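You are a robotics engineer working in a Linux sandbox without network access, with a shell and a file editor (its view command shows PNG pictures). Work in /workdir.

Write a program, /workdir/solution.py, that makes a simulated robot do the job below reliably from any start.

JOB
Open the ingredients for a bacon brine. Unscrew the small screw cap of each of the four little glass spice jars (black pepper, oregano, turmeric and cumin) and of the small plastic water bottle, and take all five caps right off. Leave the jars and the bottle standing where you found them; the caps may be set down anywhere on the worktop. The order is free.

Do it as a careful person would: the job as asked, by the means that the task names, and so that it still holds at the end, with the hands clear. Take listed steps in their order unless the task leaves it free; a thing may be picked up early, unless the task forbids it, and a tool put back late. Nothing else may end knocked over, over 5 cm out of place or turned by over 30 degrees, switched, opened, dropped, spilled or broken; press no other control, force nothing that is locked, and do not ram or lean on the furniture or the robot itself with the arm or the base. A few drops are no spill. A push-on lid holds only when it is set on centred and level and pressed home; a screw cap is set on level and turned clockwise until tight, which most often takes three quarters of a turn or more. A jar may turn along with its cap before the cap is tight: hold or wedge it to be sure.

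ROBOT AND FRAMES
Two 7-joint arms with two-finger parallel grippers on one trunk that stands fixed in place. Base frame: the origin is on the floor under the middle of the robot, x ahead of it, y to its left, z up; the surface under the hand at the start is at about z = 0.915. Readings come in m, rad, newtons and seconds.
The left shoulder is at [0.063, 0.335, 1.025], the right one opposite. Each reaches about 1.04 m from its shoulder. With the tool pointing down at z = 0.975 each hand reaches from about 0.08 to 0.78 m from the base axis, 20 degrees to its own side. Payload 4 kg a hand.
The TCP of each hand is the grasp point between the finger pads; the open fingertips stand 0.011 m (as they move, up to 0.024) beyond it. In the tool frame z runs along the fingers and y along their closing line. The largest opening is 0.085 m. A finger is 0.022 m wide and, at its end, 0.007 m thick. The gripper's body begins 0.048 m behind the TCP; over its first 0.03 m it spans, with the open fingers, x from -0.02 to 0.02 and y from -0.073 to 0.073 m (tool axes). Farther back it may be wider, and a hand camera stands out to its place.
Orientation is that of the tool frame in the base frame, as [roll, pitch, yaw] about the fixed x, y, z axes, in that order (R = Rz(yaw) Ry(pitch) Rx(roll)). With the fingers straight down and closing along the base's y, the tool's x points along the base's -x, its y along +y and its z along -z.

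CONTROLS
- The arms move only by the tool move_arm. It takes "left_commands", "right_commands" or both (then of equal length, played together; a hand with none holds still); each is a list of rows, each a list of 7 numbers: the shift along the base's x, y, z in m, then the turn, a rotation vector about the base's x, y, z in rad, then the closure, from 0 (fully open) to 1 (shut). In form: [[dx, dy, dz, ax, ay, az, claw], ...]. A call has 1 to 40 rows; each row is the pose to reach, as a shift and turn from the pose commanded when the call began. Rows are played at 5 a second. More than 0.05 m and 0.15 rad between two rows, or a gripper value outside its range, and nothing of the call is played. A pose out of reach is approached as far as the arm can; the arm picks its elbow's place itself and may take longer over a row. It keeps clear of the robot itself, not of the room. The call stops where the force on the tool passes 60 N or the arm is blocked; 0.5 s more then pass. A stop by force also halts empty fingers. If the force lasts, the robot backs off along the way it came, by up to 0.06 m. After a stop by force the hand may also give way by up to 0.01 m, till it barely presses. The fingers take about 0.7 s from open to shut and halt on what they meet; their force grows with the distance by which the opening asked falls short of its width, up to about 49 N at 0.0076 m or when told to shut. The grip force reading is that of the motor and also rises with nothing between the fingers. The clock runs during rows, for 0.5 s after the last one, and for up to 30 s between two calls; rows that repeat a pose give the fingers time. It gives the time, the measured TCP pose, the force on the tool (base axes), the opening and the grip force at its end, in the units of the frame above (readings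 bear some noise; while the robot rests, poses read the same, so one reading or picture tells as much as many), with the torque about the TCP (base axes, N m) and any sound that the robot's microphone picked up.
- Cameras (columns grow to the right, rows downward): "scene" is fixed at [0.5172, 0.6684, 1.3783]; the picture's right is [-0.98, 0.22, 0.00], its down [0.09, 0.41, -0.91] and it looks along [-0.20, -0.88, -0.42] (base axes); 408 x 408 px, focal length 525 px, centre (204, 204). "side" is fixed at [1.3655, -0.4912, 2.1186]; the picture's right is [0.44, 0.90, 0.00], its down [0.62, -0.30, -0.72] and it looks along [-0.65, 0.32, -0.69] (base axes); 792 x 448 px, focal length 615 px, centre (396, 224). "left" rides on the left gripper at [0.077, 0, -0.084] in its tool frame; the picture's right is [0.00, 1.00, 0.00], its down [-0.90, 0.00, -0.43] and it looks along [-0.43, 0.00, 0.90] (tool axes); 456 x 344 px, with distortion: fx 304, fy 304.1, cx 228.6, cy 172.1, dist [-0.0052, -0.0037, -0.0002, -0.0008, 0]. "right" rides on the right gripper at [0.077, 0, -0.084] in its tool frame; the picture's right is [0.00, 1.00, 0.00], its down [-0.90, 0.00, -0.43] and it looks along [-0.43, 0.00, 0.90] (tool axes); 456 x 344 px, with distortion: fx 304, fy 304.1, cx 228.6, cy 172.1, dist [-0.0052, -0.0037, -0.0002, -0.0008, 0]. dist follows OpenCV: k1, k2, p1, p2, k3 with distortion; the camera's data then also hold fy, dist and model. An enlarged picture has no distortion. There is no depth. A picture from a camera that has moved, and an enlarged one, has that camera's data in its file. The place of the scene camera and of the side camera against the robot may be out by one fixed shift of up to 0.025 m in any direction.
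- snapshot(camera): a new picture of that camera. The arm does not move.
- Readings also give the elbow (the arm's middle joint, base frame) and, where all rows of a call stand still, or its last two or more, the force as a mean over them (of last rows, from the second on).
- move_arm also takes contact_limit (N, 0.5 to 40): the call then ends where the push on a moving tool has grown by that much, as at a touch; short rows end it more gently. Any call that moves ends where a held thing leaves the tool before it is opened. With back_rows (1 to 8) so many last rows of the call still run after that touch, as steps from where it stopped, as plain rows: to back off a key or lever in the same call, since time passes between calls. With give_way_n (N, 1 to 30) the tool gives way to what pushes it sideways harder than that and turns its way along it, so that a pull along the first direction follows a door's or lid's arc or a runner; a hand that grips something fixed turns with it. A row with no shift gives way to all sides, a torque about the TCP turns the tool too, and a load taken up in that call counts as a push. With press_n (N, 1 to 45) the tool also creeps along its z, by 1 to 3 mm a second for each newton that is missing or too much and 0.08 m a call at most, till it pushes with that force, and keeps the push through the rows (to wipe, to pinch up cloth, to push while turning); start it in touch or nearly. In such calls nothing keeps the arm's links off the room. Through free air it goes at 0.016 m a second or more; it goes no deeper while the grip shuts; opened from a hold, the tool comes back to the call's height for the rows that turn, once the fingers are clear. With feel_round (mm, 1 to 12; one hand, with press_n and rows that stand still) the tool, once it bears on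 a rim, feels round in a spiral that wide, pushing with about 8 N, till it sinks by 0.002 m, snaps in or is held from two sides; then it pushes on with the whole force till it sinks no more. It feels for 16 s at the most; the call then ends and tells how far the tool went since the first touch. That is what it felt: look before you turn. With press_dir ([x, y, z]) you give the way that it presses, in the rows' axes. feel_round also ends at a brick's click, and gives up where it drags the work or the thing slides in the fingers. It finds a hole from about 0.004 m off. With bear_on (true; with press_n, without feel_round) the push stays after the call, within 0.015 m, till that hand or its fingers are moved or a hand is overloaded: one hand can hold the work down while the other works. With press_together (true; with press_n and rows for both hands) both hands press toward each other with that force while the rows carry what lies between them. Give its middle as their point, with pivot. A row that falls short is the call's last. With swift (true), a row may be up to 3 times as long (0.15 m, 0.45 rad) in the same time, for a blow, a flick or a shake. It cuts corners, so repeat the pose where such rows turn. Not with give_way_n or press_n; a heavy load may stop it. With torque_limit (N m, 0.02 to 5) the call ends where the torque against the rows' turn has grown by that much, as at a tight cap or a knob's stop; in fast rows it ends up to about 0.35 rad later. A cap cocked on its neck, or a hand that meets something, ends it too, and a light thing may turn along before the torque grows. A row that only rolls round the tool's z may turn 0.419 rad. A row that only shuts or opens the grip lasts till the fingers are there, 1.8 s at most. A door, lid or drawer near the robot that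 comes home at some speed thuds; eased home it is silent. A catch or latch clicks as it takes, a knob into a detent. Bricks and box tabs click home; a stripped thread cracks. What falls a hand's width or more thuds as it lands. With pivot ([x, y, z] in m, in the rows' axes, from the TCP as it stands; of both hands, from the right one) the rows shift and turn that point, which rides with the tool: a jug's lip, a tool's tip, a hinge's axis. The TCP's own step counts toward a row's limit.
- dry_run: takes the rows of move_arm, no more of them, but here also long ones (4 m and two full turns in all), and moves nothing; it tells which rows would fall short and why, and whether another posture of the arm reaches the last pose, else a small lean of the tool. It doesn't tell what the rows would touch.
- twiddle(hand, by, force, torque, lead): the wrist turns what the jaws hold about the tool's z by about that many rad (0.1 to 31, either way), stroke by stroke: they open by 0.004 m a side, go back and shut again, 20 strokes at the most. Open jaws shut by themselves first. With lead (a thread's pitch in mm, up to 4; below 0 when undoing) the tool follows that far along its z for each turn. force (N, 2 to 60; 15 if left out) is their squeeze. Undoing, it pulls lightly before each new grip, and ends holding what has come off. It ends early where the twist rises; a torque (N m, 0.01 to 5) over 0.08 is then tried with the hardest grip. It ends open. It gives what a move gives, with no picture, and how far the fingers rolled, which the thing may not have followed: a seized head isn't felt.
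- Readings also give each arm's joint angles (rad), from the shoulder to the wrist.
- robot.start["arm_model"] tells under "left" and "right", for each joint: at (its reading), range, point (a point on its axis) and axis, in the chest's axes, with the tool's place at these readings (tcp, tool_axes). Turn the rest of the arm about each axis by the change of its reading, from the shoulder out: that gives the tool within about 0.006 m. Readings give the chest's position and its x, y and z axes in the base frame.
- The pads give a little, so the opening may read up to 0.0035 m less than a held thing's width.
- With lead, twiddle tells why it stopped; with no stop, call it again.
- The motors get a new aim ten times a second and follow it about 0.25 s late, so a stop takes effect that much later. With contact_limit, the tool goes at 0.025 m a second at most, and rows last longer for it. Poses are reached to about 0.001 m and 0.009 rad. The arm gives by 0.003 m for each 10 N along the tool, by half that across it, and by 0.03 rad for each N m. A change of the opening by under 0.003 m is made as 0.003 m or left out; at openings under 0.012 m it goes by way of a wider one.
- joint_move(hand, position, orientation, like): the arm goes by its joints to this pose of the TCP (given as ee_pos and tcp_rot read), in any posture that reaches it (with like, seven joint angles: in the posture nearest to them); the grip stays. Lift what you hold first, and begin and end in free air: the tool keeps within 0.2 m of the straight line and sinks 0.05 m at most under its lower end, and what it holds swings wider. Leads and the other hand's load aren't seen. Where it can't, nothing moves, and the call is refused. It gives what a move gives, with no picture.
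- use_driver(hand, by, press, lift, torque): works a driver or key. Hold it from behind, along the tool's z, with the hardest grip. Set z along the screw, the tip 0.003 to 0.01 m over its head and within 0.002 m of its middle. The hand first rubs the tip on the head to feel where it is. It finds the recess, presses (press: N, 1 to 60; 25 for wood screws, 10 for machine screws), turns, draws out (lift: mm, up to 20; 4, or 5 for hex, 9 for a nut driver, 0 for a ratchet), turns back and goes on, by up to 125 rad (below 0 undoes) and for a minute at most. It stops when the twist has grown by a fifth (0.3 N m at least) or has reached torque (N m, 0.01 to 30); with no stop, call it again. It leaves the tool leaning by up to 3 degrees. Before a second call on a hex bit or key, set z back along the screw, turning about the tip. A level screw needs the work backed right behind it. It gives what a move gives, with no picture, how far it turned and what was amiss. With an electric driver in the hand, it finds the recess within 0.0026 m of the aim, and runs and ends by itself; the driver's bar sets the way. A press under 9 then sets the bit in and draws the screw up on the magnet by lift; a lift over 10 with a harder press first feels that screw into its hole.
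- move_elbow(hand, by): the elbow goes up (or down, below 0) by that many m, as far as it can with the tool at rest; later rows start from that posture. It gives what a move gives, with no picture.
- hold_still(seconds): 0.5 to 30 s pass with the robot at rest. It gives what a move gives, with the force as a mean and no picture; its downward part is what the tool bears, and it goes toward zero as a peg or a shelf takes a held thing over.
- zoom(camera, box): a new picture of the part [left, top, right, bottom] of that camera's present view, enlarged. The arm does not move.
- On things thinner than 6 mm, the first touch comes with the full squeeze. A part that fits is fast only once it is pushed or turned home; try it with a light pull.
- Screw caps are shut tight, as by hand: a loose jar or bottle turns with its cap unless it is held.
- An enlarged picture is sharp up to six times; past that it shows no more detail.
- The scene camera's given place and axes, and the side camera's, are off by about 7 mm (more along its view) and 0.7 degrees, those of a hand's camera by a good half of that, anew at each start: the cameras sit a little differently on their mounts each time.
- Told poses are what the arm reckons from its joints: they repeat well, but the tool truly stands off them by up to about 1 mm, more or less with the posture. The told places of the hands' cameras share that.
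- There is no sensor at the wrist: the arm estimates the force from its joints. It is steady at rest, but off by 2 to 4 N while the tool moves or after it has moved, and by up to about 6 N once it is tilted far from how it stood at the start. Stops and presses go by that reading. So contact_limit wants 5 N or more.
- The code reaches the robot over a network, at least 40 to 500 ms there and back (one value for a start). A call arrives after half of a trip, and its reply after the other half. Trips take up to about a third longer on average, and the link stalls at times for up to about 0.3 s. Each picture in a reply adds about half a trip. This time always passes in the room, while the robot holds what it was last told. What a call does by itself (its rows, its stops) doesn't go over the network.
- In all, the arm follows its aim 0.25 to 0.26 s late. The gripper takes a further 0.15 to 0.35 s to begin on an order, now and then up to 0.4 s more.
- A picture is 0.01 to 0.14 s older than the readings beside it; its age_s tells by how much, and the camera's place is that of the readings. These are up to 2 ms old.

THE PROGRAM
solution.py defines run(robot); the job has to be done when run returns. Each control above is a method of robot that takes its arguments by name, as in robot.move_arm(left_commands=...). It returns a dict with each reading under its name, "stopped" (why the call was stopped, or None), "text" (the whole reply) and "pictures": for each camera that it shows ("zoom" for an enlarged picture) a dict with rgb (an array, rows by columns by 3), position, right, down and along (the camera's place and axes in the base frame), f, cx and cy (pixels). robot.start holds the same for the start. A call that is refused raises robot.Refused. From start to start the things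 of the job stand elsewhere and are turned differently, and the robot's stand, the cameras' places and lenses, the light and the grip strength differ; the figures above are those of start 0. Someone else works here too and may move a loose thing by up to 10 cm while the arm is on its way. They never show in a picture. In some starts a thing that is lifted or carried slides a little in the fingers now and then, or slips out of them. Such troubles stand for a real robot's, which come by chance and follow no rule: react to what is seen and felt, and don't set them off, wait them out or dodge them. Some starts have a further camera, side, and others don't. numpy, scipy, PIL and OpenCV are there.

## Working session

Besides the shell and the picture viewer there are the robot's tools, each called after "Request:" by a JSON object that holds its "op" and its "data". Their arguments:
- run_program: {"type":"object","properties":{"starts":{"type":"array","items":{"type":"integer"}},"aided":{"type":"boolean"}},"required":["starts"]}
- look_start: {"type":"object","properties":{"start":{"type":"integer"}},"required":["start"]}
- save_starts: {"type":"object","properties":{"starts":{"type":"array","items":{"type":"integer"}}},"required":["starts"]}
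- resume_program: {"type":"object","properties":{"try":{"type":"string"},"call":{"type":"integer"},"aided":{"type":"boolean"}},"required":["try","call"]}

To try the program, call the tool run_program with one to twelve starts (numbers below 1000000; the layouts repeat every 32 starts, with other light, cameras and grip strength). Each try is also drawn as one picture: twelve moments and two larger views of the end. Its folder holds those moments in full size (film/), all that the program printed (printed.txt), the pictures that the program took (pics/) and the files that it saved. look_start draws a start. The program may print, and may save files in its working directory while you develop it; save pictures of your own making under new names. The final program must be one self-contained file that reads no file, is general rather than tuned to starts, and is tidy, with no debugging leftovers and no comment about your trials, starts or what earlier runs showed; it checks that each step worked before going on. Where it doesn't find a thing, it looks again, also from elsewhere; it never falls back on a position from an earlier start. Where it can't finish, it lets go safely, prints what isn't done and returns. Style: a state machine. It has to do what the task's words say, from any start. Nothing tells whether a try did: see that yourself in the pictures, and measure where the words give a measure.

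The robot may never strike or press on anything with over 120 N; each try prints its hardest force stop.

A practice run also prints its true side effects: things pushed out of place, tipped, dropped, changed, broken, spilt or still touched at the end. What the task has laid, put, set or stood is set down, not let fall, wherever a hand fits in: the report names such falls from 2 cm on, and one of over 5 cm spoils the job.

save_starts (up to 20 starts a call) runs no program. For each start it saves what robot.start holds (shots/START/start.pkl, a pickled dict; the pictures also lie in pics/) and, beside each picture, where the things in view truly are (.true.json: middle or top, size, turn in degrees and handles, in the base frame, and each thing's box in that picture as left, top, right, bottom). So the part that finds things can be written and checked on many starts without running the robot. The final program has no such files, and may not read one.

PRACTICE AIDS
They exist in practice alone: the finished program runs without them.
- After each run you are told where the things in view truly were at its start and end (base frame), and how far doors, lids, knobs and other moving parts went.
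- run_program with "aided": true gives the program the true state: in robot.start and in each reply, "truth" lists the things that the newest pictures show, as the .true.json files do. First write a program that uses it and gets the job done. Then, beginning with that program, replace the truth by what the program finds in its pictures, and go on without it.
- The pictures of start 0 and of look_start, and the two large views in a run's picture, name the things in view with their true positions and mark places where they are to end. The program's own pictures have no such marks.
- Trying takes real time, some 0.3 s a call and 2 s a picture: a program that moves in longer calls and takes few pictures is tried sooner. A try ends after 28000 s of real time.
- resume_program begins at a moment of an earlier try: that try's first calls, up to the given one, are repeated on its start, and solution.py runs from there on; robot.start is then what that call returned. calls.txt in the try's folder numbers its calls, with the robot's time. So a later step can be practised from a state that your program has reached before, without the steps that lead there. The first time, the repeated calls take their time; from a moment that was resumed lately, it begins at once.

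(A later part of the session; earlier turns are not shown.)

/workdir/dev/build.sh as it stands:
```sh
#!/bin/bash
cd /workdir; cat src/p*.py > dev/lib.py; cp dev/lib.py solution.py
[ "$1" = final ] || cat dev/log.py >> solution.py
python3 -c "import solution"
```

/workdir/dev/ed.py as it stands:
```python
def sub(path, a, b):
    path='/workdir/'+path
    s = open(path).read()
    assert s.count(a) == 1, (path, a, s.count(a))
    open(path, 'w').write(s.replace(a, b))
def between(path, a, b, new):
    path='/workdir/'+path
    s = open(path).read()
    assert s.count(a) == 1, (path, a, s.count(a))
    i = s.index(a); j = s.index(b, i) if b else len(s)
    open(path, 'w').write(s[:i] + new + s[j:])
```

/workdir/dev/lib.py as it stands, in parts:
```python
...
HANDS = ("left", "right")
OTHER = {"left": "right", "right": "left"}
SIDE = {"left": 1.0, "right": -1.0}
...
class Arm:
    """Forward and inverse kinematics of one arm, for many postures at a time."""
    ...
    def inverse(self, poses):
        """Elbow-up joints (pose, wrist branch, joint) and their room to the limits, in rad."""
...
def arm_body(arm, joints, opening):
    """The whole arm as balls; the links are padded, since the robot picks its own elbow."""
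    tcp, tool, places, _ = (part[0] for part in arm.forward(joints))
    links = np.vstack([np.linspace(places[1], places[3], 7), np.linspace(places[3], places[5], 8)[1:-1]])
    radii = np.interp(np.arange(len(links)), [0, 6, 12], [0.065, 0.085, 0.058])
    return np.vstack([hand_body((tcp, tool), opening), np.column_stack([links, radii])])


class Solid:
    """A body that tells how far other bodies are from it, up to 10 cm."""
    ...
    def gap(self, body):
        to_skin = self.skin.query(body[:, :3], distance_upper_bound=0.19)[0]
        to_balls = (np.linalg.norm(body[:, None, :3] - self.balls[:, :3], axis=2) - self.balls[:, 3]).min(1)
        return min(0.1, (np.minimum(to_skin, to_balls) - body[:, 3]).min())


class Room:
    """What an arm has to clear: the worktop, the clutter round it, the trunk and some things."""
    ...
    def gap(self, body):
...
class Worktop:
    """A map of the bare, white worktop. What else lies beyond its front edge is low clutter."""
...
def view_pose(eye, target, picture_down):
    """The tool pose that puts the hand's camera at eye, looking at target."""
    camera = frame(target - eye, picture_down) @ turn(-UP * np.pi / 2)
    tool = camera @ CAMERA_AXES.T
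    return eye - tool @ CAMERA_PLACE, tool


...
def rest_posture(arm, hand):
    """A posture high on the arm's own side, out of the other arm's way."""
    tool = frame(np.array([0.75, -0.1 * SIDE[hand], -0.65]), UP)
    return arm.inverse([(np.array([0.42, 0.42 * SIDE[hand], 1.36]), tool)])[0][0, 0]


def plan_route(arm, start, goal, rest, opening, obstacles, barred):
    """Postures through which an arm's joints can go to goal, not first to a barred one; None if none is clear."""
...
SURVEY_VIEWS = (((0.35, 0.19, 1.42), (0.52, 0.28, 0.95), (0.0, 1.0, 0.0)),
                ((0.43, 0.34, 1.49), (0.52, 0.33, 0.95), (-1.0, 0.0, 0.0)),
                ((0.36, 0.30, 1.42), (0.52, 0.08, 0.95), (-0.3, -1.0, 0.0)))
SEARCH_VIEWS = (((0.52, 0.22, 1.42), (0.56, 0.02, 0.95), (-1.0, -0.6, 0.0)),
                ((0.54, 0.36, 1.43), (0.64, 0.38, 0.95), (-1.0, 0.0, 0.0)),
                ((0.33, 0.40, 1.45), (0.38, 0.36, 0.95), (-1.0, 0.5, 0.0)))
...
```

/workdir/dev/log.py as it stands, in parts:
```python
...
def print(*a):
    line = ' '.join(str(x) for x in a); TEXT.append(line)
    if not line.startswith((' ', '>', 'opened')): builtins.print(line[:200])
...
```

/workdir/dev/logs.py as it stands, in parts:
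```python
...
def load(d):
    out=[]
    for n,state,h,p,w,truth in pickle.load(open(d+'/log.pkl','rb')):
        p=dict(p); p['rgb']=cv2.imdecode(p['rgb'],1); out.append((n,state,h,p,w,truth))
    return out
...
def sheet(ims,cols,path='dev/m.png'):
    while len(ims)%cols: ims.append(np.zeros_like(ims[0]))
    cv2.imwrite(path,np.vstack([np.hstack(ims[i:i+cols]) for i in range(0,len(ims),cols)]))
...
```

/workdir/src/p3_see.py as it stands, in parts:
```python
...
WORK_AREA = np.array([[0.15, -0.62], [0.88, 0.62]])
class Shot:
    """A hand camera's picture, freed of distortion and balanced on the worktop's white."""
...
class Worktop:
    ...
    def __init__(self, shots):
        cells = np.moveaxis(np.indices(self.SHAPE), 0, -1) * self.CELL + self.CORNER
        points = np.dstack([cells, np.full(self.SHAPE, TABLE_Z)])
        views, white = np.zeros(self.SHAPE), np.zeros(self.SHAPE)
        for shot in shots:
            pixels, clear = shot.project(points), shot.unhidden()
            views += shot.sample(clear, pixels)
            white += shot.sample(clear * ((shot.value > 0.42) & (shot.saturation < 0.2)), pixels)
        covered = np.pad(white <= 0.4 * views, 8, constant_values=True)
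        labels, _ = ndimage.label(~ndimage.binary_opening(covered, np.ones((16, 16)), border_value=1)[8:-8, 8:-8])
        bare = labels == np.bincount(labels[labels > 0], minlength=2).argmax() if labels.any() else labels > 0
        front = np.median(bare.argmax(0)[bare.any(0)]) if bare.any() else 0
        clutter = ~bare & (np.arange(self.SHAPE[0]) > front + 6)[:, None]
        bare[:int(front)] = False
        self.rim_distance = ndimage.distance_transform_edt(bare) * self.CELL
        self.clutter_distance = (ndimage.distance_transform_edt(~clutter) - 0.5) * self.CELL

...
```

Request:
{"op": "run_program", "data": {"starts": [111,113,124,117,118,120,121,106,115,122,114,104], "aided": true}}

```text
start 111: the program ran to its end; ended at 23 s after 26 calls; force stops 0; side effects: none; picture: runs/008_start111/film.png
truly, at the start (base frame, m): spice jar middle [0.619, -0.026, 0.965], turned -43.0 degrees; spice jar middle [0.664, 0.257, 0.965], turned 107.0 degrees; spice jar middle [0.643, 0.042, 0.965], turned -6.0 degrees; spice jar middle [0.561, -0.137, 0.965], turned -121.0 degrees; water bottle middle [0.622, -0.249, 1.021], turned 83.0 degrees; lid middle [0.622, -0.249, 1.125], turned 83.0 degrees; lid middle [0.561, -0.137, 1.009], turned -121.0 degrees; lid middle [0.643, 0.042, 1.009], turned -6.0 degrees; lid middle [0.619, -0.026, 1.009], turned -43.0 degrees; lid middle [0.664, 0.257, 1.009], turned 107.0 degrees
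truly, at the end (base frame, m): spice jar middle [0.619, -0.026, 0.965], turned -43.0 degrees; spice jar middle [0.664, 0.257, 0.965], turned 107.0 degrees; spice jar middle [0.643, 0.042, 0.965], turned -6.0 degrees; spice jar middle [0.561, -0.137, 0.965], turned -121.0 degrees; water bottle middle [0.622, -0.249, 1.021], turned 83.0 degrees; lid middle [0.622, -0.249, 1.125], turned 83.0 degrees; lid middle [0.561, -0.137, 1.009], turned -121.0 degrees; lid middle [0.643, 0.042, 1.009], turned -6.0 degrees; lid middle [0.619, -0.026, 1.009], turned -43.0 degrees; lid middle [0.664, 0.257, 1.009], turned 107.0 degrees
survey: no clear way for the left arm
survey: no clear way for the left arm
survey: no clear way for the left arm
survey: no clear way for the left arm
survey: no clear way for the left arm
survey: no clear way for the left arm
survey: no clear way for the left arm
survey: no clear way for the left arm
survey: no clear way for the left arm
survey: no clear way for the left arm
survey: no clear way for the left arm
survey: no clear way for the left arm
survey: no clear way for the left arm
survey: no clear way for the left arm
survey: no clear way for the left arm
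survey: no clear way for the left arm
survey: no clear way for the left arm
survey: no clear way for the left arm
survey: no clear way for the left arm
survey: no clear way for the left arm
survey: no clear way for the left arm
survey: no clear way for the left arm
survey: no clear way for the left arm
survey: no clear way for the left arm
survey: no clear way for the left arm
survey: no clear way for the left arm
Not done: 4 x spice jar not found; 1 x water bottle not found

start 113: the program ran to its end; ended at 25 s after 26 calls; force stops 0; side effects: none; picture: runs/008_start113/film.png
truly, at the start (base frame, m): spice jar middle [0.429, 0.1, 0.965], turned 21.0 degrees; spice jar middle [0.558, 0.367, 0.965], turned 172.0 degrees; spice jar middle [0.5, 0.257, 0.965], turned 28.0 degrees; spice jar middle [0.472, -0.142, 0.965], turned 146.0 degrees; water bottle middle [0.608, -0.203, 1.021], turned 90.0 degrees; lid middle [0.472, -0.142, 1.009], turned 146.0 degrees; lid middle [0.429, 0.1, 1.009], turned 21.0 degrees; lid middle [0.608, -0.203, 1.125], turned 90.0 degrees; lid middle [0.5, 0.257, 1.009], turned 28.0 degrees; lid middle [0.558, 0.367, 1.009], turned 172.0 degrees
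truly, at the end (base frame, m): spice jar middle [0.429, 0.1, 0.965], turned 21.0 degrees; spice jar middle [0.558, 0.367, 0.965], turned 172.0 degrees; spice jar middle [0.5, 0.257, 0.965], turned 28.0 degrees; spice jar middle [0.472, -0.142, 0.965], turned 146.0 degrees; water bottle middle [0.608, -0.203, 1.021], turned 90.0 degrees; lid middle [0.472, -0.142, 1.009], turned 146.0 degrees; lid middle [0.429, 0.1, 1.009], turned 21.0 degrees; lid middle [0.608, -0.203, 1.125], turned 90.0 degrees; lid middle [0.5, 0.257, 1.009], turned 28.0 degrees; lid middle [0.558, 0.367, 1.009], turned 172.0 degrees
survey: no clear way for the left arm
survey: no clear way for the left arm
survey: no clear way for the left arm
survey: no clear way for the left arm
survey: no clear way for the left arm
survey: no clear way for the left arm
survey: no clear way for the left arm
survey: no clear way for the left arm
survey: no clear way for the left arm
survey: no clear way for the left arm
survey: no clear way for the left arm
survey: no clear way for the left arm
survey: no clear way for the left arm
survey: no clear way for the left arm
survey: no clear way for the left arm
survey: no clear way for the left arm
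survey: no clear way for the left arm
survey: no clear way for the left arm
survey: no clear way for the left arm
survey: no clear way for the left arm
survey: no clear way for the left arm
survey: no clear way for the left arm
survey: no clear way for the left arm
survey: no clear way for the left arm
survey: no clear way for the left arm
survey: no clear way for the left arm
Not done: 4 x spice jar not found; 1 x water bottle not found

start 124: the program ran to its end; ended at 24 s after 26 calls; force stops 0; side effects: none; picture: runs/008_start124/film.png
truly, at the start (base frame, m): spice jar middle [0.469, -0.117, 0.965], turned -1.0 degrees; spice jar middle [0.431, 0.243, 0.965], turned -30.0 degrees; spice jar middle [0.615, 0.074, 0.965], turned 18.0 degrees; spice jar middle [0.548, -0.166, 0.965], turned 90.0 degrees; water bottle middle [0.544, -0.342, 1.021], turned 88.0 degrees; lid middle [0.431, 0.243, 1.009], turned -30.0 degrees; lid middle [0.469, -0.117, 1.009], turned -1.0 degrees; lid middle [0.544, -0.342, 1.125], turned 88.0 degrees; lid middle [0.548, -0.166, 1.009], turned 90.0 degrees; lid middle [0.615, 0.074, 1.009], turned 18.0 degrees
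truly, at the end (base frame, m): spice jar middle [0.469, -0.117, 0.965], turned -1.0 degrees; spice jar middle [0.431, 0.243, 0.965], turned -30.0 degrees; spice jar middle [0.615, 0.074, 0.965], turned 18.0 degrees; spice jar middle [0.548, -0.166, 0.965], turned 90.0 degrees; water bottle middle [0.544, -0.342, 1.021], turned 88.0 degrees; lid middle [0.431, 0.243, 1.009], turned -30.0 degrees; lid middle [0.469, -0.117, 1.009], turned -1.0 degrees; lid middle [0.544, -0.342, 1.125], turned 88.0 degrees; lid middle [0.548, -0.166, 1.009], turned 90.0 degrees; lid middle [0.615, 0.074, 1.009], turned 18.0 degrees
survey: no clear way for the left arm
survey: no clear way for the left arm
survey: no clear way for the left arm
survey: no clear way for the left arm
survey: no clear way for the left arm
survey: no clear way for the left arm
survey: no clear way for the left arm
survey: no clear way for the left arm
survey: no clear way for the left arm
survey: no clear way for the left arm
survey: no clear way for the left arm
survey: no clear way for the left arm
survey: no clear way for the left arm
survey: no clear way for the left arm
survey: no clear way for the left arm
survey: no clear way for the left arm
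survey: no clear way for the left arm
survey: no clear way for the left arm
survey: no clear way for the left arm
survey: no clear way for the left arm
survey: no clear way for the left arm
survey: no clear way for the left arm
survey: no clear way for the left arm
survey: no clear way for the left arm
survey: no clear way for the left arm
survey: no clear way for the left arm
Not done: 4 x spice jar not found; 1 x water bottle not found

start 117: the program ran to its end; ended at 31 s after 26 calls; force stops 0; side effects: none; picture: runs/008_start117/film.png
truly, at the start (base frame, m): spice jar middle [0.375, 0.011, 0.965], turned -89.0 degrees; spice jar middle [0.597, 0.229, 0.965], turned 35.0 degrees; spice jar middle [0.519, 0.202, 0.965], turned 112.0 degrees; spice jar middle [0.462, -0.089, 0.965], turned -154.0 degrees; water bottle middle [0.546, -0.252, 1.021], turned 159.0 degrees; lid middle [0.462, -0.089, 1.009], turned -154.0 degrees; lid middle [0.375, 0.011, 1.009], turned -89.0 degrees; lid middle [0.546, -0.252, 1.125], turned 159.0 degrees; lid middle [0.519, 0.202, 1.009], turned 112.0 degrees; lid middle [0.597, 0.229, 1.009], turned 35.0 degrees
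truly, at the end (base frame, m): spice jar middle [0.375, 0.011, 0.965], turned -89.0 degrees; spice jar middle [0.597, 0.229, 0.965], turned 35.0 degrees; spice jar middle [0.519, 0.202, 0.965], turned 112.0 degrees; spice jar middle [0.462, -0.089, 0.965], turned -154.0 degrees; water bottle middle [0.546, -0.252, 1.021], turned 159.0 degrees; lid middle [0.462, -0.089, 1.009], turned -154.0 degrees; lid middle [0.375, 0.011, 1.009], turned -89.0 degrees; lid middle [0.546, -0.252, 1.125], turned 159.0 degrees; lid middle [0.519, 0.202, 1.009], turned 112.0 degrees; lid middle [0.597, 0.229, 1.009], turned 35.0 degrees
survey: no clear way for the left arm
survey: no clear way for the left arm
survey: no clear way for the left arm
survey: no clear way for the left arm
survey: no clear way for the left arm
survey: no clear way for the left arm
survey: no clear way for the left arm
survey: no clear way for the left arm
survey: no clear way for the left arm
survey: no clear way for the left arm
survey: no clear way for the left arm
survey: no clear way for the left arm
survey: no clear way for the left arm
survey: no clear way for the left arm
survey: no clear way for the left arm
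survey: no clear way for the left arm
survey: no clear way for the left arm
survey: no clear way for the left arm
survey: no clear way for the left arm
survey: no clear way for the left arm
survey: no clear way for the left arm
survey: no clear way for the left arm
survey: no clear way for the left arm
survey: no clear way for the left arm
survey: no clear way for the left arm
survey: no clear way for the left arm
Not done: 4 x spice jar not found; 1 x water bottle not found

start 118: the program ran to its end; ended at 22 s after 26 calls; force stops 0; side effects: none; picture: runs/008_start118/film.png
truly, at the start (base frame, m): spice jar middle [0.554, -0.065, 0.965], turned 127.0 degrees; spice jar middle [0.651, 0.265, 0.965], turned 106.0 degrees; spice jar middle [0.544, 0.19, 0.965], turned 48.0 degrees; spice jar middle [0.444, -0.127, 0.965], turned -52.0 degrees; water bottle middle [0.466, -0.245, 1.021], turned -166.0 degrees; lid middle [0.466, -0.245, 1.125], turned -166.0 degrees; lid middle [0.444, -0.127, 1.009], turned -52.0 degrees; lid middle [0.554, -0.065, 1.009], turned 127.0 degrees; lid middle [0.544, 0.19, 1.009], turned 48.0 degrees; lid middle [0.651, 0.265, 1.009], turned 106.0 degrees
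truly, at the end (base frame, m): spice jar middle [0.554, -0.065, 0.965], turned 127.0 degrees; spice jar middle [0.651, 0.265, 0.965], turned 106.0 degrees; spice jar middle [0.544, 0.19, 0.965], turned 48.0 degrees; spice jar middle [0.444, -0.127, 0.965], turned -52.0 degrees; water bottle middle [0.466, -0.245, 1.021], turned -166.0 degrees; lid middle [0.466, -0.245, 1.125], turned -166.0 degrees; lid middle [0.444, -0.127, 1.009], turned -52.0 degrees; lid middle [0.554, -0.065, 1.009], turned 127.0 degrees; lid middle [0.544, 0.19, 1.009], turned 48.0 degrees; lid middle [0.651, 0.265, 1.009], turned 106.0 degrees
survey: no clear way for the left arm
survey: no clear way for the left arm
survey: no clear way for the left arm
survey: no clear way for the left arm
survey: no clear way for the left arm
survey: no clear way for the left arm
survey: no clear way for the left arm
survey: no clear way for the left arm
survey: no clear way for the left arm
survey: no clear way for the left arm
survey: no clear way for the left arm
survey: no clear way for the left arm
survey: no clear way for the left arm
survey: no clear way for the left arm
survey: no clear way for the left arm
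survey: no clear way for the left arm
survey: no clear way for the left arm
survey: no clear way for the left arm
survey: no clear way for the left arm
survey: no clear way for the left arm
survey: no clear way for the left arm
survey: no clear way for the left arm
survey: no clear way for the left arm
survey: no clear way for the left arm
survey: no clear way for the left arm
survey: no clear way for the left arm
Not done: 4 x spice jar not found; 1 x water bottle not found

start 120: the program ran to its end; ended at 24 s after 26 calls; force stops 0; side effects: none; picture: runs/008_start120/film.png
truly, at the start (base frame, m): spice jar middle [0.485, -0.009, 0.965], turned -54.0 degrees; spice jar middle [0.602, 0.145, 0.965], turned -168.0 degrees; spice jar middle [0.678, 0.103, 0.965], turned -158.0 degrees; spice jar middle [0.57, -0.078, 0.965], turned 97.0 degrees; water bottle middle [0.456, -0.098, 1.021], turned 64.0 degrees; lid middle [0.456, -0.098, 1.125], turned 64.0 degrees; lid middle [0.485, -0.009, 1.009], turned -54.0 degrees; lid middle [0.57, -0.078, 1.009], turned 97.0 degrees; lid middle [0.602, 0.145, 1.009], turned -168.0 degrees; lid middle [0.678, 0.103, 1.009], turned -158.0 degrees
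truly, at the end (base frame, m): spice jar middle [0.485, -0.009, 0.965], turned -54.0 degrees; spice jar middle [0.602, 0.145, 0.965], turned -168.0 degrees; spice jar middle [0.678, 0.103, 0.965], turned -158.0 degrees; spice jar middle [0.57, -0.078, 0.965], turned 97.0 degrees; water bottle middle [0.456, -0.098, 1.021], turned 64.0 degrees; lid middle [0.456, -0.098, 1.125], turned 64.0 degrees; lid middle [0.485, -0.009, 1.009], turned -54.0 degrees; lid middle [0.57, -0.078, 1.009], turned 97.0 degrees; lid middle [0.602, 0.145, 1.009], turned -168.0 degrees; lid middle [0.678, 0.103, 1.009], turned -158.0 degrees
survey: no clear way for the left arm
survey: no clear way for the left arm
survey: no clear way for the left arm
survey: no clear way for the left arm
survey: no clear way for the left arm
survey: no clear way for the left arm
survey: no clear way for the left arm
survey: no clear way for the left arm
survey: no clear way for the left arm
survey: no clear way for the left arm
survey: no clear way for the left arm
survey: no clear way for the left arm
survey: no clear way for the left arm
survey: no clear way for the left arm
survey: no clear way for the left arm
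survey: no clear way for the left arm
survey: no clear way for the left arm
survey: no clear way for the left arm
survey: no clear way for the left arm
survey: no clear way for the left arm
survey: no clear way for the left arm
survey: no clear way for the left arm
survey: no clear way for the left arm
survey: no clear way for the left arm
survey: no clear way for the left arm
survey: no clear way for the left arm
Not done: 4 x spice jar not found; 1 x water bottle not found

start 121: the program ran to its end; ended at 25 s after 26 calls; force stops 0; side effects: none; picture: runs/008_start121/film.png
truly, at the start (base frame, m): spice jar middle [0.619, 0.013, 0.965], turned 53.0 degrees; spice jar middle [0.624, 0.322, 0.965], turned -119.0 degrees; spice jar middle [0.689, 0.099, 0.965], turned 9.0 degrees; spice jar middle [0.622, -0.216, 0.965], turned -130.0 degrees; water bottle middle [0.67, -0.304, 1.021], turned -122.0 degrees; lid middle [0.622, -0.216, 1.009], turned -130.0 degrees; lid middle [0.67, -0.304, 1.125], turned -122.0 degrees; lid middle [0.619, 0.013, 1.009], turned 53.0 degrees; lid middle [0.624, 0.322, 1.009], turned -119.0 degrees; lid middle [0.689, 0.099, 1.009], turned 9.0 degrees
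truly, at the end (base frame, m): spice jar middle [0.619, 0.013, 0.965], turned 53.0 degrees; spice jar middle [0.624, 0.322, 0.965], turned -119.0 degrees; spice jar middle [0.689, 0.099, 0.965], turned 9.0 degrees; spice jar middle [0.622, -0.216, 0.965], turned -130.0 degrees; water bottle middle [0.67, -0.304, 1.021], turned -122.0 degrees; lid middle [0.622, -0.216, 1.009], turned -130.0 degrees; lid middle [0.67, -0.304, 1.125], turned -122.0 degrees; lid middle [0.619, 0.013, 1.009], turned 53.0 degrees; lid middle [0.624, 0.322, 1.009], turned -119.0 degrees; lid middle [0.689, 0.099, 1.009], turned 9.0 degrees
survey: no clear way for the left arm
survey: no clear way for the left arm
survey: no clear way for the left arm
survey: no clear way for the left arm
survey: no clear way for the left arm
survey: no clear way for the left arm
survey: no clear way for the left arm
survey: no clear way for the left arm
survey: no clear way for the left arm
survey: no clear way for the left arm
survey: no clear way for the left arm
survey: no clear way for the left arm
survey: no clear way for the left arm
survey: no clear way for the left arm
survey: no clear way for the left arm
survey: no clear way for the left arm
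survey: no clear way for the left arm
survey: no clear way for the left arm
survey: no clear way for the left arm
survey: no clear way for the left arm
survey: no clear way for the left arm
survey: no clear way for the left arm
survey: no clear way for the left arm
survey: no clear way for the left arm
survey: no clear way for the left arm
survey: no clear way for the left arm
Not done: 4 x spice jar not found; 1 x water bottle not found

start 106: the program ran to its end; ended at 23 s after 26 calls; force stops 0; side effects: none; picture: runs/008_start106/film.png
truly, at the start (base frame, m): spice jar middle [0.544, 0.02, 0.965], turned 174.0 degrees; spice jar middle [0.584, 0.184, 0.965], turned -173.0 degrees; spice jar middle [0.453, 0.119, 0.965], turned 60.0 degrees; spice jar middle [0.434, -0.198, 0.965], turned -30.0 degrees; water bottle middle [0.647, -0.348, 1.021], turned -153.0 degrees; lid middle [0.453, 0.119, 1.009], turned 60.0 degrees; lid middle [0.434, -0.198, 1.009], turned -30.0 degrees; lid middle [0.544, 0.02, 1.009], turned 174.0 degrees; lid middle [0.584, 0.184, 1.009], turned -173.0 degrees; lid middle [0.647, -0.348, 1.125], turned -153.0 degrees
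truly, at the end (base frame, m): spice jar middle [0.544, 0.02, 0.965], turned 174.0 degrees; spice jar middle [0.584, 0.184, 0.965], turned -173.0 degrees; spice jar middle [0.453, 0.119, 0.965], turned 60.0 degrees; spice jar middle [0.434, -0.198, 0.965], turned -30.0 degrees; water bottle middle [0.647, -0.348, 1.021], turned -153.0 degrees; lid middle [0.453, 0.119, 1.009], turned 60.0 degrees; lid middle [0.434, -0.198, 1.009], turned -30.0 degrees; lid middle [0.544, 0.02, 1.009], turned 174.0 degrees; lid middle [0.584, 0.184, 1.009], turned -173.0 degrees; lid middle [0.647, -0.348, 1.125], turned -153.0 degrees
survey: no clear way for the left arm
survey: no clear way for the left arm
survey: no clear way for the left arm
survey: no clear way for the left arm
survey: no clear way for the left arm
survey: no clear way for the left arm
survey: no clear way for the left arm
survey: no clear way for the left arm
survey: no clear way for the left arm
survey: no clear way for the left arm
survey: no clear way for the left arm
survey: no clear way for the left arm
survey: no clear way for the left arm
survey: no clear way for the left arm
survey: no clear way for the left arm
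survey: no clear way for the left arm
survey: no clear way for the left arm
survey: no clear way for the left arm
survey: no clear way for the left arm
survey: no clear way for the left arm
survey: no clear way for the left arm
survey: no clear way for the left arm
survey: no clear way for the left arm
survey: no clear way for the left arm
survey: no clear way for the left arm
survey: no clear way for the left arm
Not done: 4 x spice jar not found; 1 x water bottle not found

start 115: the program ran to its end; ended at 28 s after 26 calls; force stops 0; side effects: none; picture: runs/008_start115/film.png
truly, at the start (base frame, m): spice jar middle [0.682, 0.049, 0.965], turned -139.0 degrees; spice jar middle [0.539, 0.357, 0.965], turned -67.0 degrees; spice jar middle [0.677, 0.206, 0.965], turned 148.0 degrees; spice jar middle [0.657, -0.04, 0.965], turned 119.0 degrees; water bottle middle [0.611, -0.259, 1.021], turned 136.0 degrees; lid middle [0.611, -0.259, 1.125], turned 135.0 degrees; lid middle [0.539, 0.357, 1.009], turned -67.0 degrees; lid middle [0.657, -0.04, 1.009], turned 119.0 degrees; lid middle [0.677, 0.206, 1.009], turned 148.0 degrees; lid middle [0.682, 0.049, 1.009], turned -139.0 degrees
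truly, at the end (base frame, m): spice jar middle [0.682, 0.049, 0.965], turned -139.0 degrees; spice jar middle [0.539, 0.357, 0.965], turned -67.0 degrees; spice jar middle [0.677, 0.206, 0.965], turned 148.0 degrees; spice jar middle [0.657, -0.04, 0.965], turned 119.0 degrees; water bottle middle [0.611, -0.259, 1.021], turned 136.0 degrees; lid middle [0.611, -0.259, 1.125], turned 135.0 degrees; lid middle [0.539, 0.357, 1.009], turned -67.0 degrees; lid middle [0.657, -0.04, 1.009], turned 119.0 degrees; lid middle [0.677, 0.206, 1.009], turned 148.0 degrees; lid middle [0.682, 0.049, 1.009], turned -139.0 degrees
survey: no clear way for the left arm
survey: no clear way for the left arm
survey: no clear way for the left arm
survey: no clear way for the left arm
survey: no clear way for the left arm
survey: no clear way for the left arm
survey: no clear way for the left arm
survey: no clear way for the left arm
survey: no clear way for the left arm
survey: no clear way for the left arm
survey: no clear way for the left arm
survey: no clear way for the left arm
survey: no clear way for the left arm
survey: no clear way for the left arm
survey: no clear way for the left arm
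survey: no clear way for the left arm
survey: no clear way for the left arm
survey: no clear way for the left arm
survey: no clear way for the left arm
survey: no clear way for the left arm
survey: no clear way for the left arm
survey: no clear way for the left arm
survey: no clear way for the left arm
survey: no clear way for the left arm
survey: no clear way for the left arm
survey: no clear way for the left arm
Not done: 4 x spice jar not found; 1 x water bottle not found

start 122: the program ran to its end; ended at 27 s after 26 calls; force stops 0; side effects: none; picture: runs/008_start122/film.png
truly, at the start (base frame, m): spice jar middle [0.584, -0.088, 0.965], turned -37.0 degrees; spice jar middle [0.673, 0.242, 0.965], turned -48.0 degrees; spice jar middle [0.52, 0.126, 0.965], turned 54.0 degrees; spice jar middle [0.683, -0.242, 0.965], turned 164.0 degrees; water bottle middle [0.582, -0.429, 1.021], turned 129.0 degrees; lid middle [0.52, 0.126, 1.009], turned 54.0 degrees; lid middle [0.584, -0.088, 1.009], turned -37.0 degrees; lid middle [0.582, -0.429, 1.125], turned 129.0 degrees; lid middle [0.673, 0.242, 1.009], turned -48.0 degrees; lid middle [0.683, -0.242, 1.009], turned 164.0 degrees
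truly, at the end (base frame, m): spice jar middle [0.584, -0.088, 0.965], turned -37.0 degrees; spice jar middle [0.673, 0.242, 0.965], turned -48.0 degrees; spice jar middle [0.52, 0.126, 0.965], turned 54.0 degrees; spice jar middle [0.683, -0.242, 0.965], turned 164.0 degrees; water bottle middle [0.582, -0.429, 1.021], turned 129.0 degrees; lid middle [0.52, 0.126, 1.009], turned 54.0 degrees; lid middle [0.584, -0.088, 1.009], turned -37.0 degrees; lid middle [0.582, -0.429, 1.125], turned 129.0 degrees; lid middle [0.673, 0.242, 1.009], turned -48.0 degrees; lid middle [0.683, -0.242, 1.009], turned 164.0 degrees
survey: no clear way for the left arm
survey: no clear way for the left arm
survey: no clear way for the left arm
survey: no clear way for the left arm
survey: no clear way for the left arm
survey: no clear way for the left arm
survey: no clear way for the left arm
survey: no clear way for the left arm
survey: no clear way for the left arm
survey: no clear way for the left arm
survey: no clear way for the left arm
survey: no clear way for the left arm
survey: no clear way for the left arm
survey: no clear way for the left arm
survey: no clear way for the left arm
survey: no clear way for the left arm
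survey: no clear way for the left arm
survey: no clear way for the left arm
survey: no clear way for the left arm
survey: no clear way for the left arm
survey: no clear way for the left arm
survey: no clear way for the left arm
survey: no clear way for the left arm
survey: no clear way for the left arm
survey: no clear way for the left arm
survey: no clear way for the left arm
Not done: 4 x spice jar not found; 1 x water bottle not found

start 114: the program ran to its end; ended at 21 s after 26 calls; force stops 0; side effects: none; picture: runs/008_start114/film.png
truly, at the start (base frame, m): spice jar middle [0.343, -0.025, 0.965], turned -37.0 degrees; spice jar middle [0.419, 0.278, 0.965], turned -47.0 degrees; spice jar middle [0.324, 0.112, 0.965], turned 179.0 degrees; spice jar middle [0.403, -0.177, 0.965], turned -42.0 degrees; water bottle middle [0.418, -0.396, 1.021], turned 25.0 degrees; lid middle [0.403, -0.177, 1.009], turned -42.0 degrees; lid middle [0.324, 0.112, 1.009], turned 179.0 degrees; lid middle [0.418, -0.396, 1.125], turned 25.0 degrees; lid middle [0.343, -0.025, 1.009], turned -37.0 degrees; lid middle [0.419, 0.278, 1.009], turned -47.0 degrees
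truly, at the end (base frame, m): spice jar middle [0.343, -0.025, 0.965], turned -37.0 degrees; spice jar middle [0.419, 0.278, 0.965], turned -47.0 degrees; spice jar middle [0.324, 0.112, 0.965], turned 179.0 degrees; spice jar middle [0.403, -0.177, 0.965], turned -42.0 degrees; water bottle middle [0.418, -0.396, 1.021], turned 25.0 degrees; lid middle [0.403, -0.177, 1.009], turned -42.0 degrees; lid middle [0.324, 0.112, 1.009], turned 179.0 degrees; lid middle [0.418, -0.396, 1.125], turned 25.0 degrees; lid middle [0.343, -0.025, 1.009], turned -37.0 degrees; lid middle [0.419, 0.278, 1.009], turned -47.0 degrees
survey: no clear way for the left arm
survey: no clear way for the left arm
survey: no clear way for the left arm
survey: no clear way for the left arm
survey: no clear way for the left arm
survey: no clear way for the left arm
survey: no clear way for the left arm
survey: no clear way for the left arm
survey: no clear way for the left arm
survey: no clear way for the left arm
survey: no clear way for the left arm
survey: no clear way for the left arm
survey: no clear way for the left arm
survey: no clear way for the left arm
survey: no clear way for the left arm
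survey: no clear way for the left arm
survey: no clear way for the left arm
survey: no clear way for the left arm
survey: no clear way for the left arm
survey: no clear way for the left arm
survey: no clear way for the left arm
survey: no clear way for the left arm
survey: no clear way for the left arm
survey: no clear way for the left arm
survey: no clear way for the left arm
survey: no clear way for the left arm
Not done: 4 x spice jar not found; 1 x water bottle not found

start 104: the program ran to its end; ended at 25 s after 26 calls; force stops 0; side effects: none; picture: runs/008_start104/film.png
truly, at the start (base frame, m): spice jar middle [0.43, -0.027, 0.965], turned 122.0 degrees; spice jar middle [0.395, 0.23, 0.965], turned 107.0 degrees; spice jar middle [0.443, 0.093, 0.965], turned 2.0 degrees; spice jar middle [0.511, -0.198, 0.965], turned 131.0 degrees; water bottle middle [0.558, -0.309, 1.021], turned 78.0 degrees; lid middle [0.443, 0.093, 1.009], turned 2.0 degrees; lid middle [0.395, 0.23, 1.009], turned 107.0 degrees; lid middle [0.43, -0.027, 1.009], turned 122.0 degrees; lid middle [0.558, -0.309, 1.125], turned 78.0 degrees; lid middle [0.511, -0.198, 1.009], turned 131.0 degrees
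truly, at the end (base frame, m): spice jar middle [0.43, -0.027, 0.965], turned 122.0 degrees; spice jar middle [0.395, 0.23, 0.965], turned 107.0 degrees; spice jar middle [0.443, 0.093, 0.965], turned 2.0 degrees; spice jar middle [0.511, -0.198, 0.965], turned 131.0 degrees; water bottle middle [0.558, -0.309, 1.021], turned 78.0 degrees; lid middle [0.443, 0.093, 1.009], turned 2.0 degrees; lid middle [0.395, 0.23, 1.009], turned 107.0 degrees; lid middle [0.43, -0.027, 1.009], turned 122.0 degrees; lid middle [0.558, -0.309, 1.125], turned 78.0 degrees; lid middle [0.511, -0.198, 1.009], turned 131.0 degrees
survey: no clear way for the left arm
survey: no clear way for the left arm
survey: no clear way for the left arm
survey: no clear way for the left arm
survey: no clear way for the left arm
survey: no clear way for the left arm
survey: no clear way for the left arm
survey: no clear way for the left arm
survey: no clear way for the left arm
survey: no clear way for the left arm
survey: no clear way for the left arm
survey: no clear way for the left arm
survey: no clear way for the left arm
survey: no clear way for the left arm
survey: no clear way for the left arm
survey: no clear way for the left arm
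survey: no clear way for the left arm
survey: no clear way for the left arm
survey: no clear way for the left arm
survey: no clear way for the left arm
survey: no clear way for the left arm
survey: no clear way for the left arm
survey: no clear way for the left arm
survey: no clear way for the left arm
survey: no clear way for the left arm
survey: no clear way for the left arm
Not done: 4 x spice jar not found; 1 x water bottle not found
```

```bash
cd /workdir; cat > dev/t8.py <<'EOF'
import sys,pickle; sys.path.insert(0,'dev')
from lib import *
st=pickle.load(open('shots/15/start.pkl','rb')); arms={h:Arm(st,h) for h in HANDS}
room=Room(Worktop([]),[]); q={h:np.array(st[h+'_joint angles']) for h in HANDS}
for h in HANDS:
    a=arms[h]; o=Solid(arm_body(arms[OTHER[h]],q[OTHER[h]],0.085))
    P=list(a.inverse([view_pose(*(np.array(v)*[1,SIDE[h],1])) for v in SURVEY_VIEWS+SEARCH_VIEWS])[0][:,0])+[rest_posture(a,h)]
    for p in P:
        b=arm_body(a,p,0.085); r=plan_route(a,q[h],p,rest_posture(a,h),0.085,[room,o],[])
        print(h,'room %.3f other %.3f'%(room.gap(b),o.gap(b)),r and len(r))
    q[h]=rest_posture(a,h)
EOF
python3 dev/t8.py
```

```text
left room -0.045 other 0.100 None
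left room -0.045 other 0.100 None
left room -0.045 other 0.100 None
left room -0.045 other 0.100 None
left room -0.045 other 0.100 None
left room -0.045 other 0.100 None
left room -0.045 other 0.100 None
right room -0.045 other 0.100 None
right room -0.045 other 0.100 None
right room -0.045 other 0.100 None
right room -0.045 other 0.100 None
right room -0.045 other 0.100 None
right room -0.045 other 0.100 None
right room -0.045 other 0.100 None
```

```bash
cd /workdir; python3 - <<'EOF'
import sys; sys.path.insert(0,'dev')
from ed import *
sub('src/p3_see.py',"front = np.median(bare.argmax(0)[bare.any(0)]) if bare.any() else 0","front = max(np.median(bare.argmax(0)[bare.any(0)]) if bare.any() else 0, WORK_AREA[0, 0] / self.CELL)")
EOF
dev/build.sh; python3 dev/t8.py
cat > dev/t9.py <<'EOF'
import sys; sys.path.insert(0,'dev')
from logs import *
ims=[]
for d in sys.argv[1:]:
    L=load(d); shots=[Shot(h,p,w) for n,state,h,p,w,t in L[:6]]
    W=Worktop(shots); im=np.zeros(W.SHAPE+(3,),np.uint8)
    im[W.rim_distance>0]=(200,200,200); im[W.clutter_distance<0]=(0,0,160); im[W.rim_distance>0.055]=(255,255,255)
    for t in {tuple(t['centre']) for l in L[:6] for t in l[5] or [] if t['name'] in('spice jar','water bottle')}:
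        i=((np.array(t[:2])-W.CORNER)/W.CELL).astype(int); cv2.circle(im,(int(i[1]),int(i[0])),4,(0,160,0),-1)
    ims.append(np.pad(im[::-1,::-1],((2,2),(2,2),(0,0)),constant_values=90))
sheet(ims,4)
EOF
python3 dev/t9.py runs/006* runs/007*
```

```text
left room 0.055 other 0.100 1
left room 0.055 other 0.100 1
left room 0.054 other 0.100 1
left room 0.055 other 0.100 1
left room 0.055 other 0.100 1
left room 0.055 other 0.100 1
left room 0.055 other 0.100 1
right room 0.055 other 0.100 1
right room 0.055 other 0.100 1
right room 0.055 other 0.100 1
right room 0.055 other 0.100 1
right room 0.055 other 0.100 1
right room 0.055 other 0.100 1
right room 0.055 other 0.100 1
```

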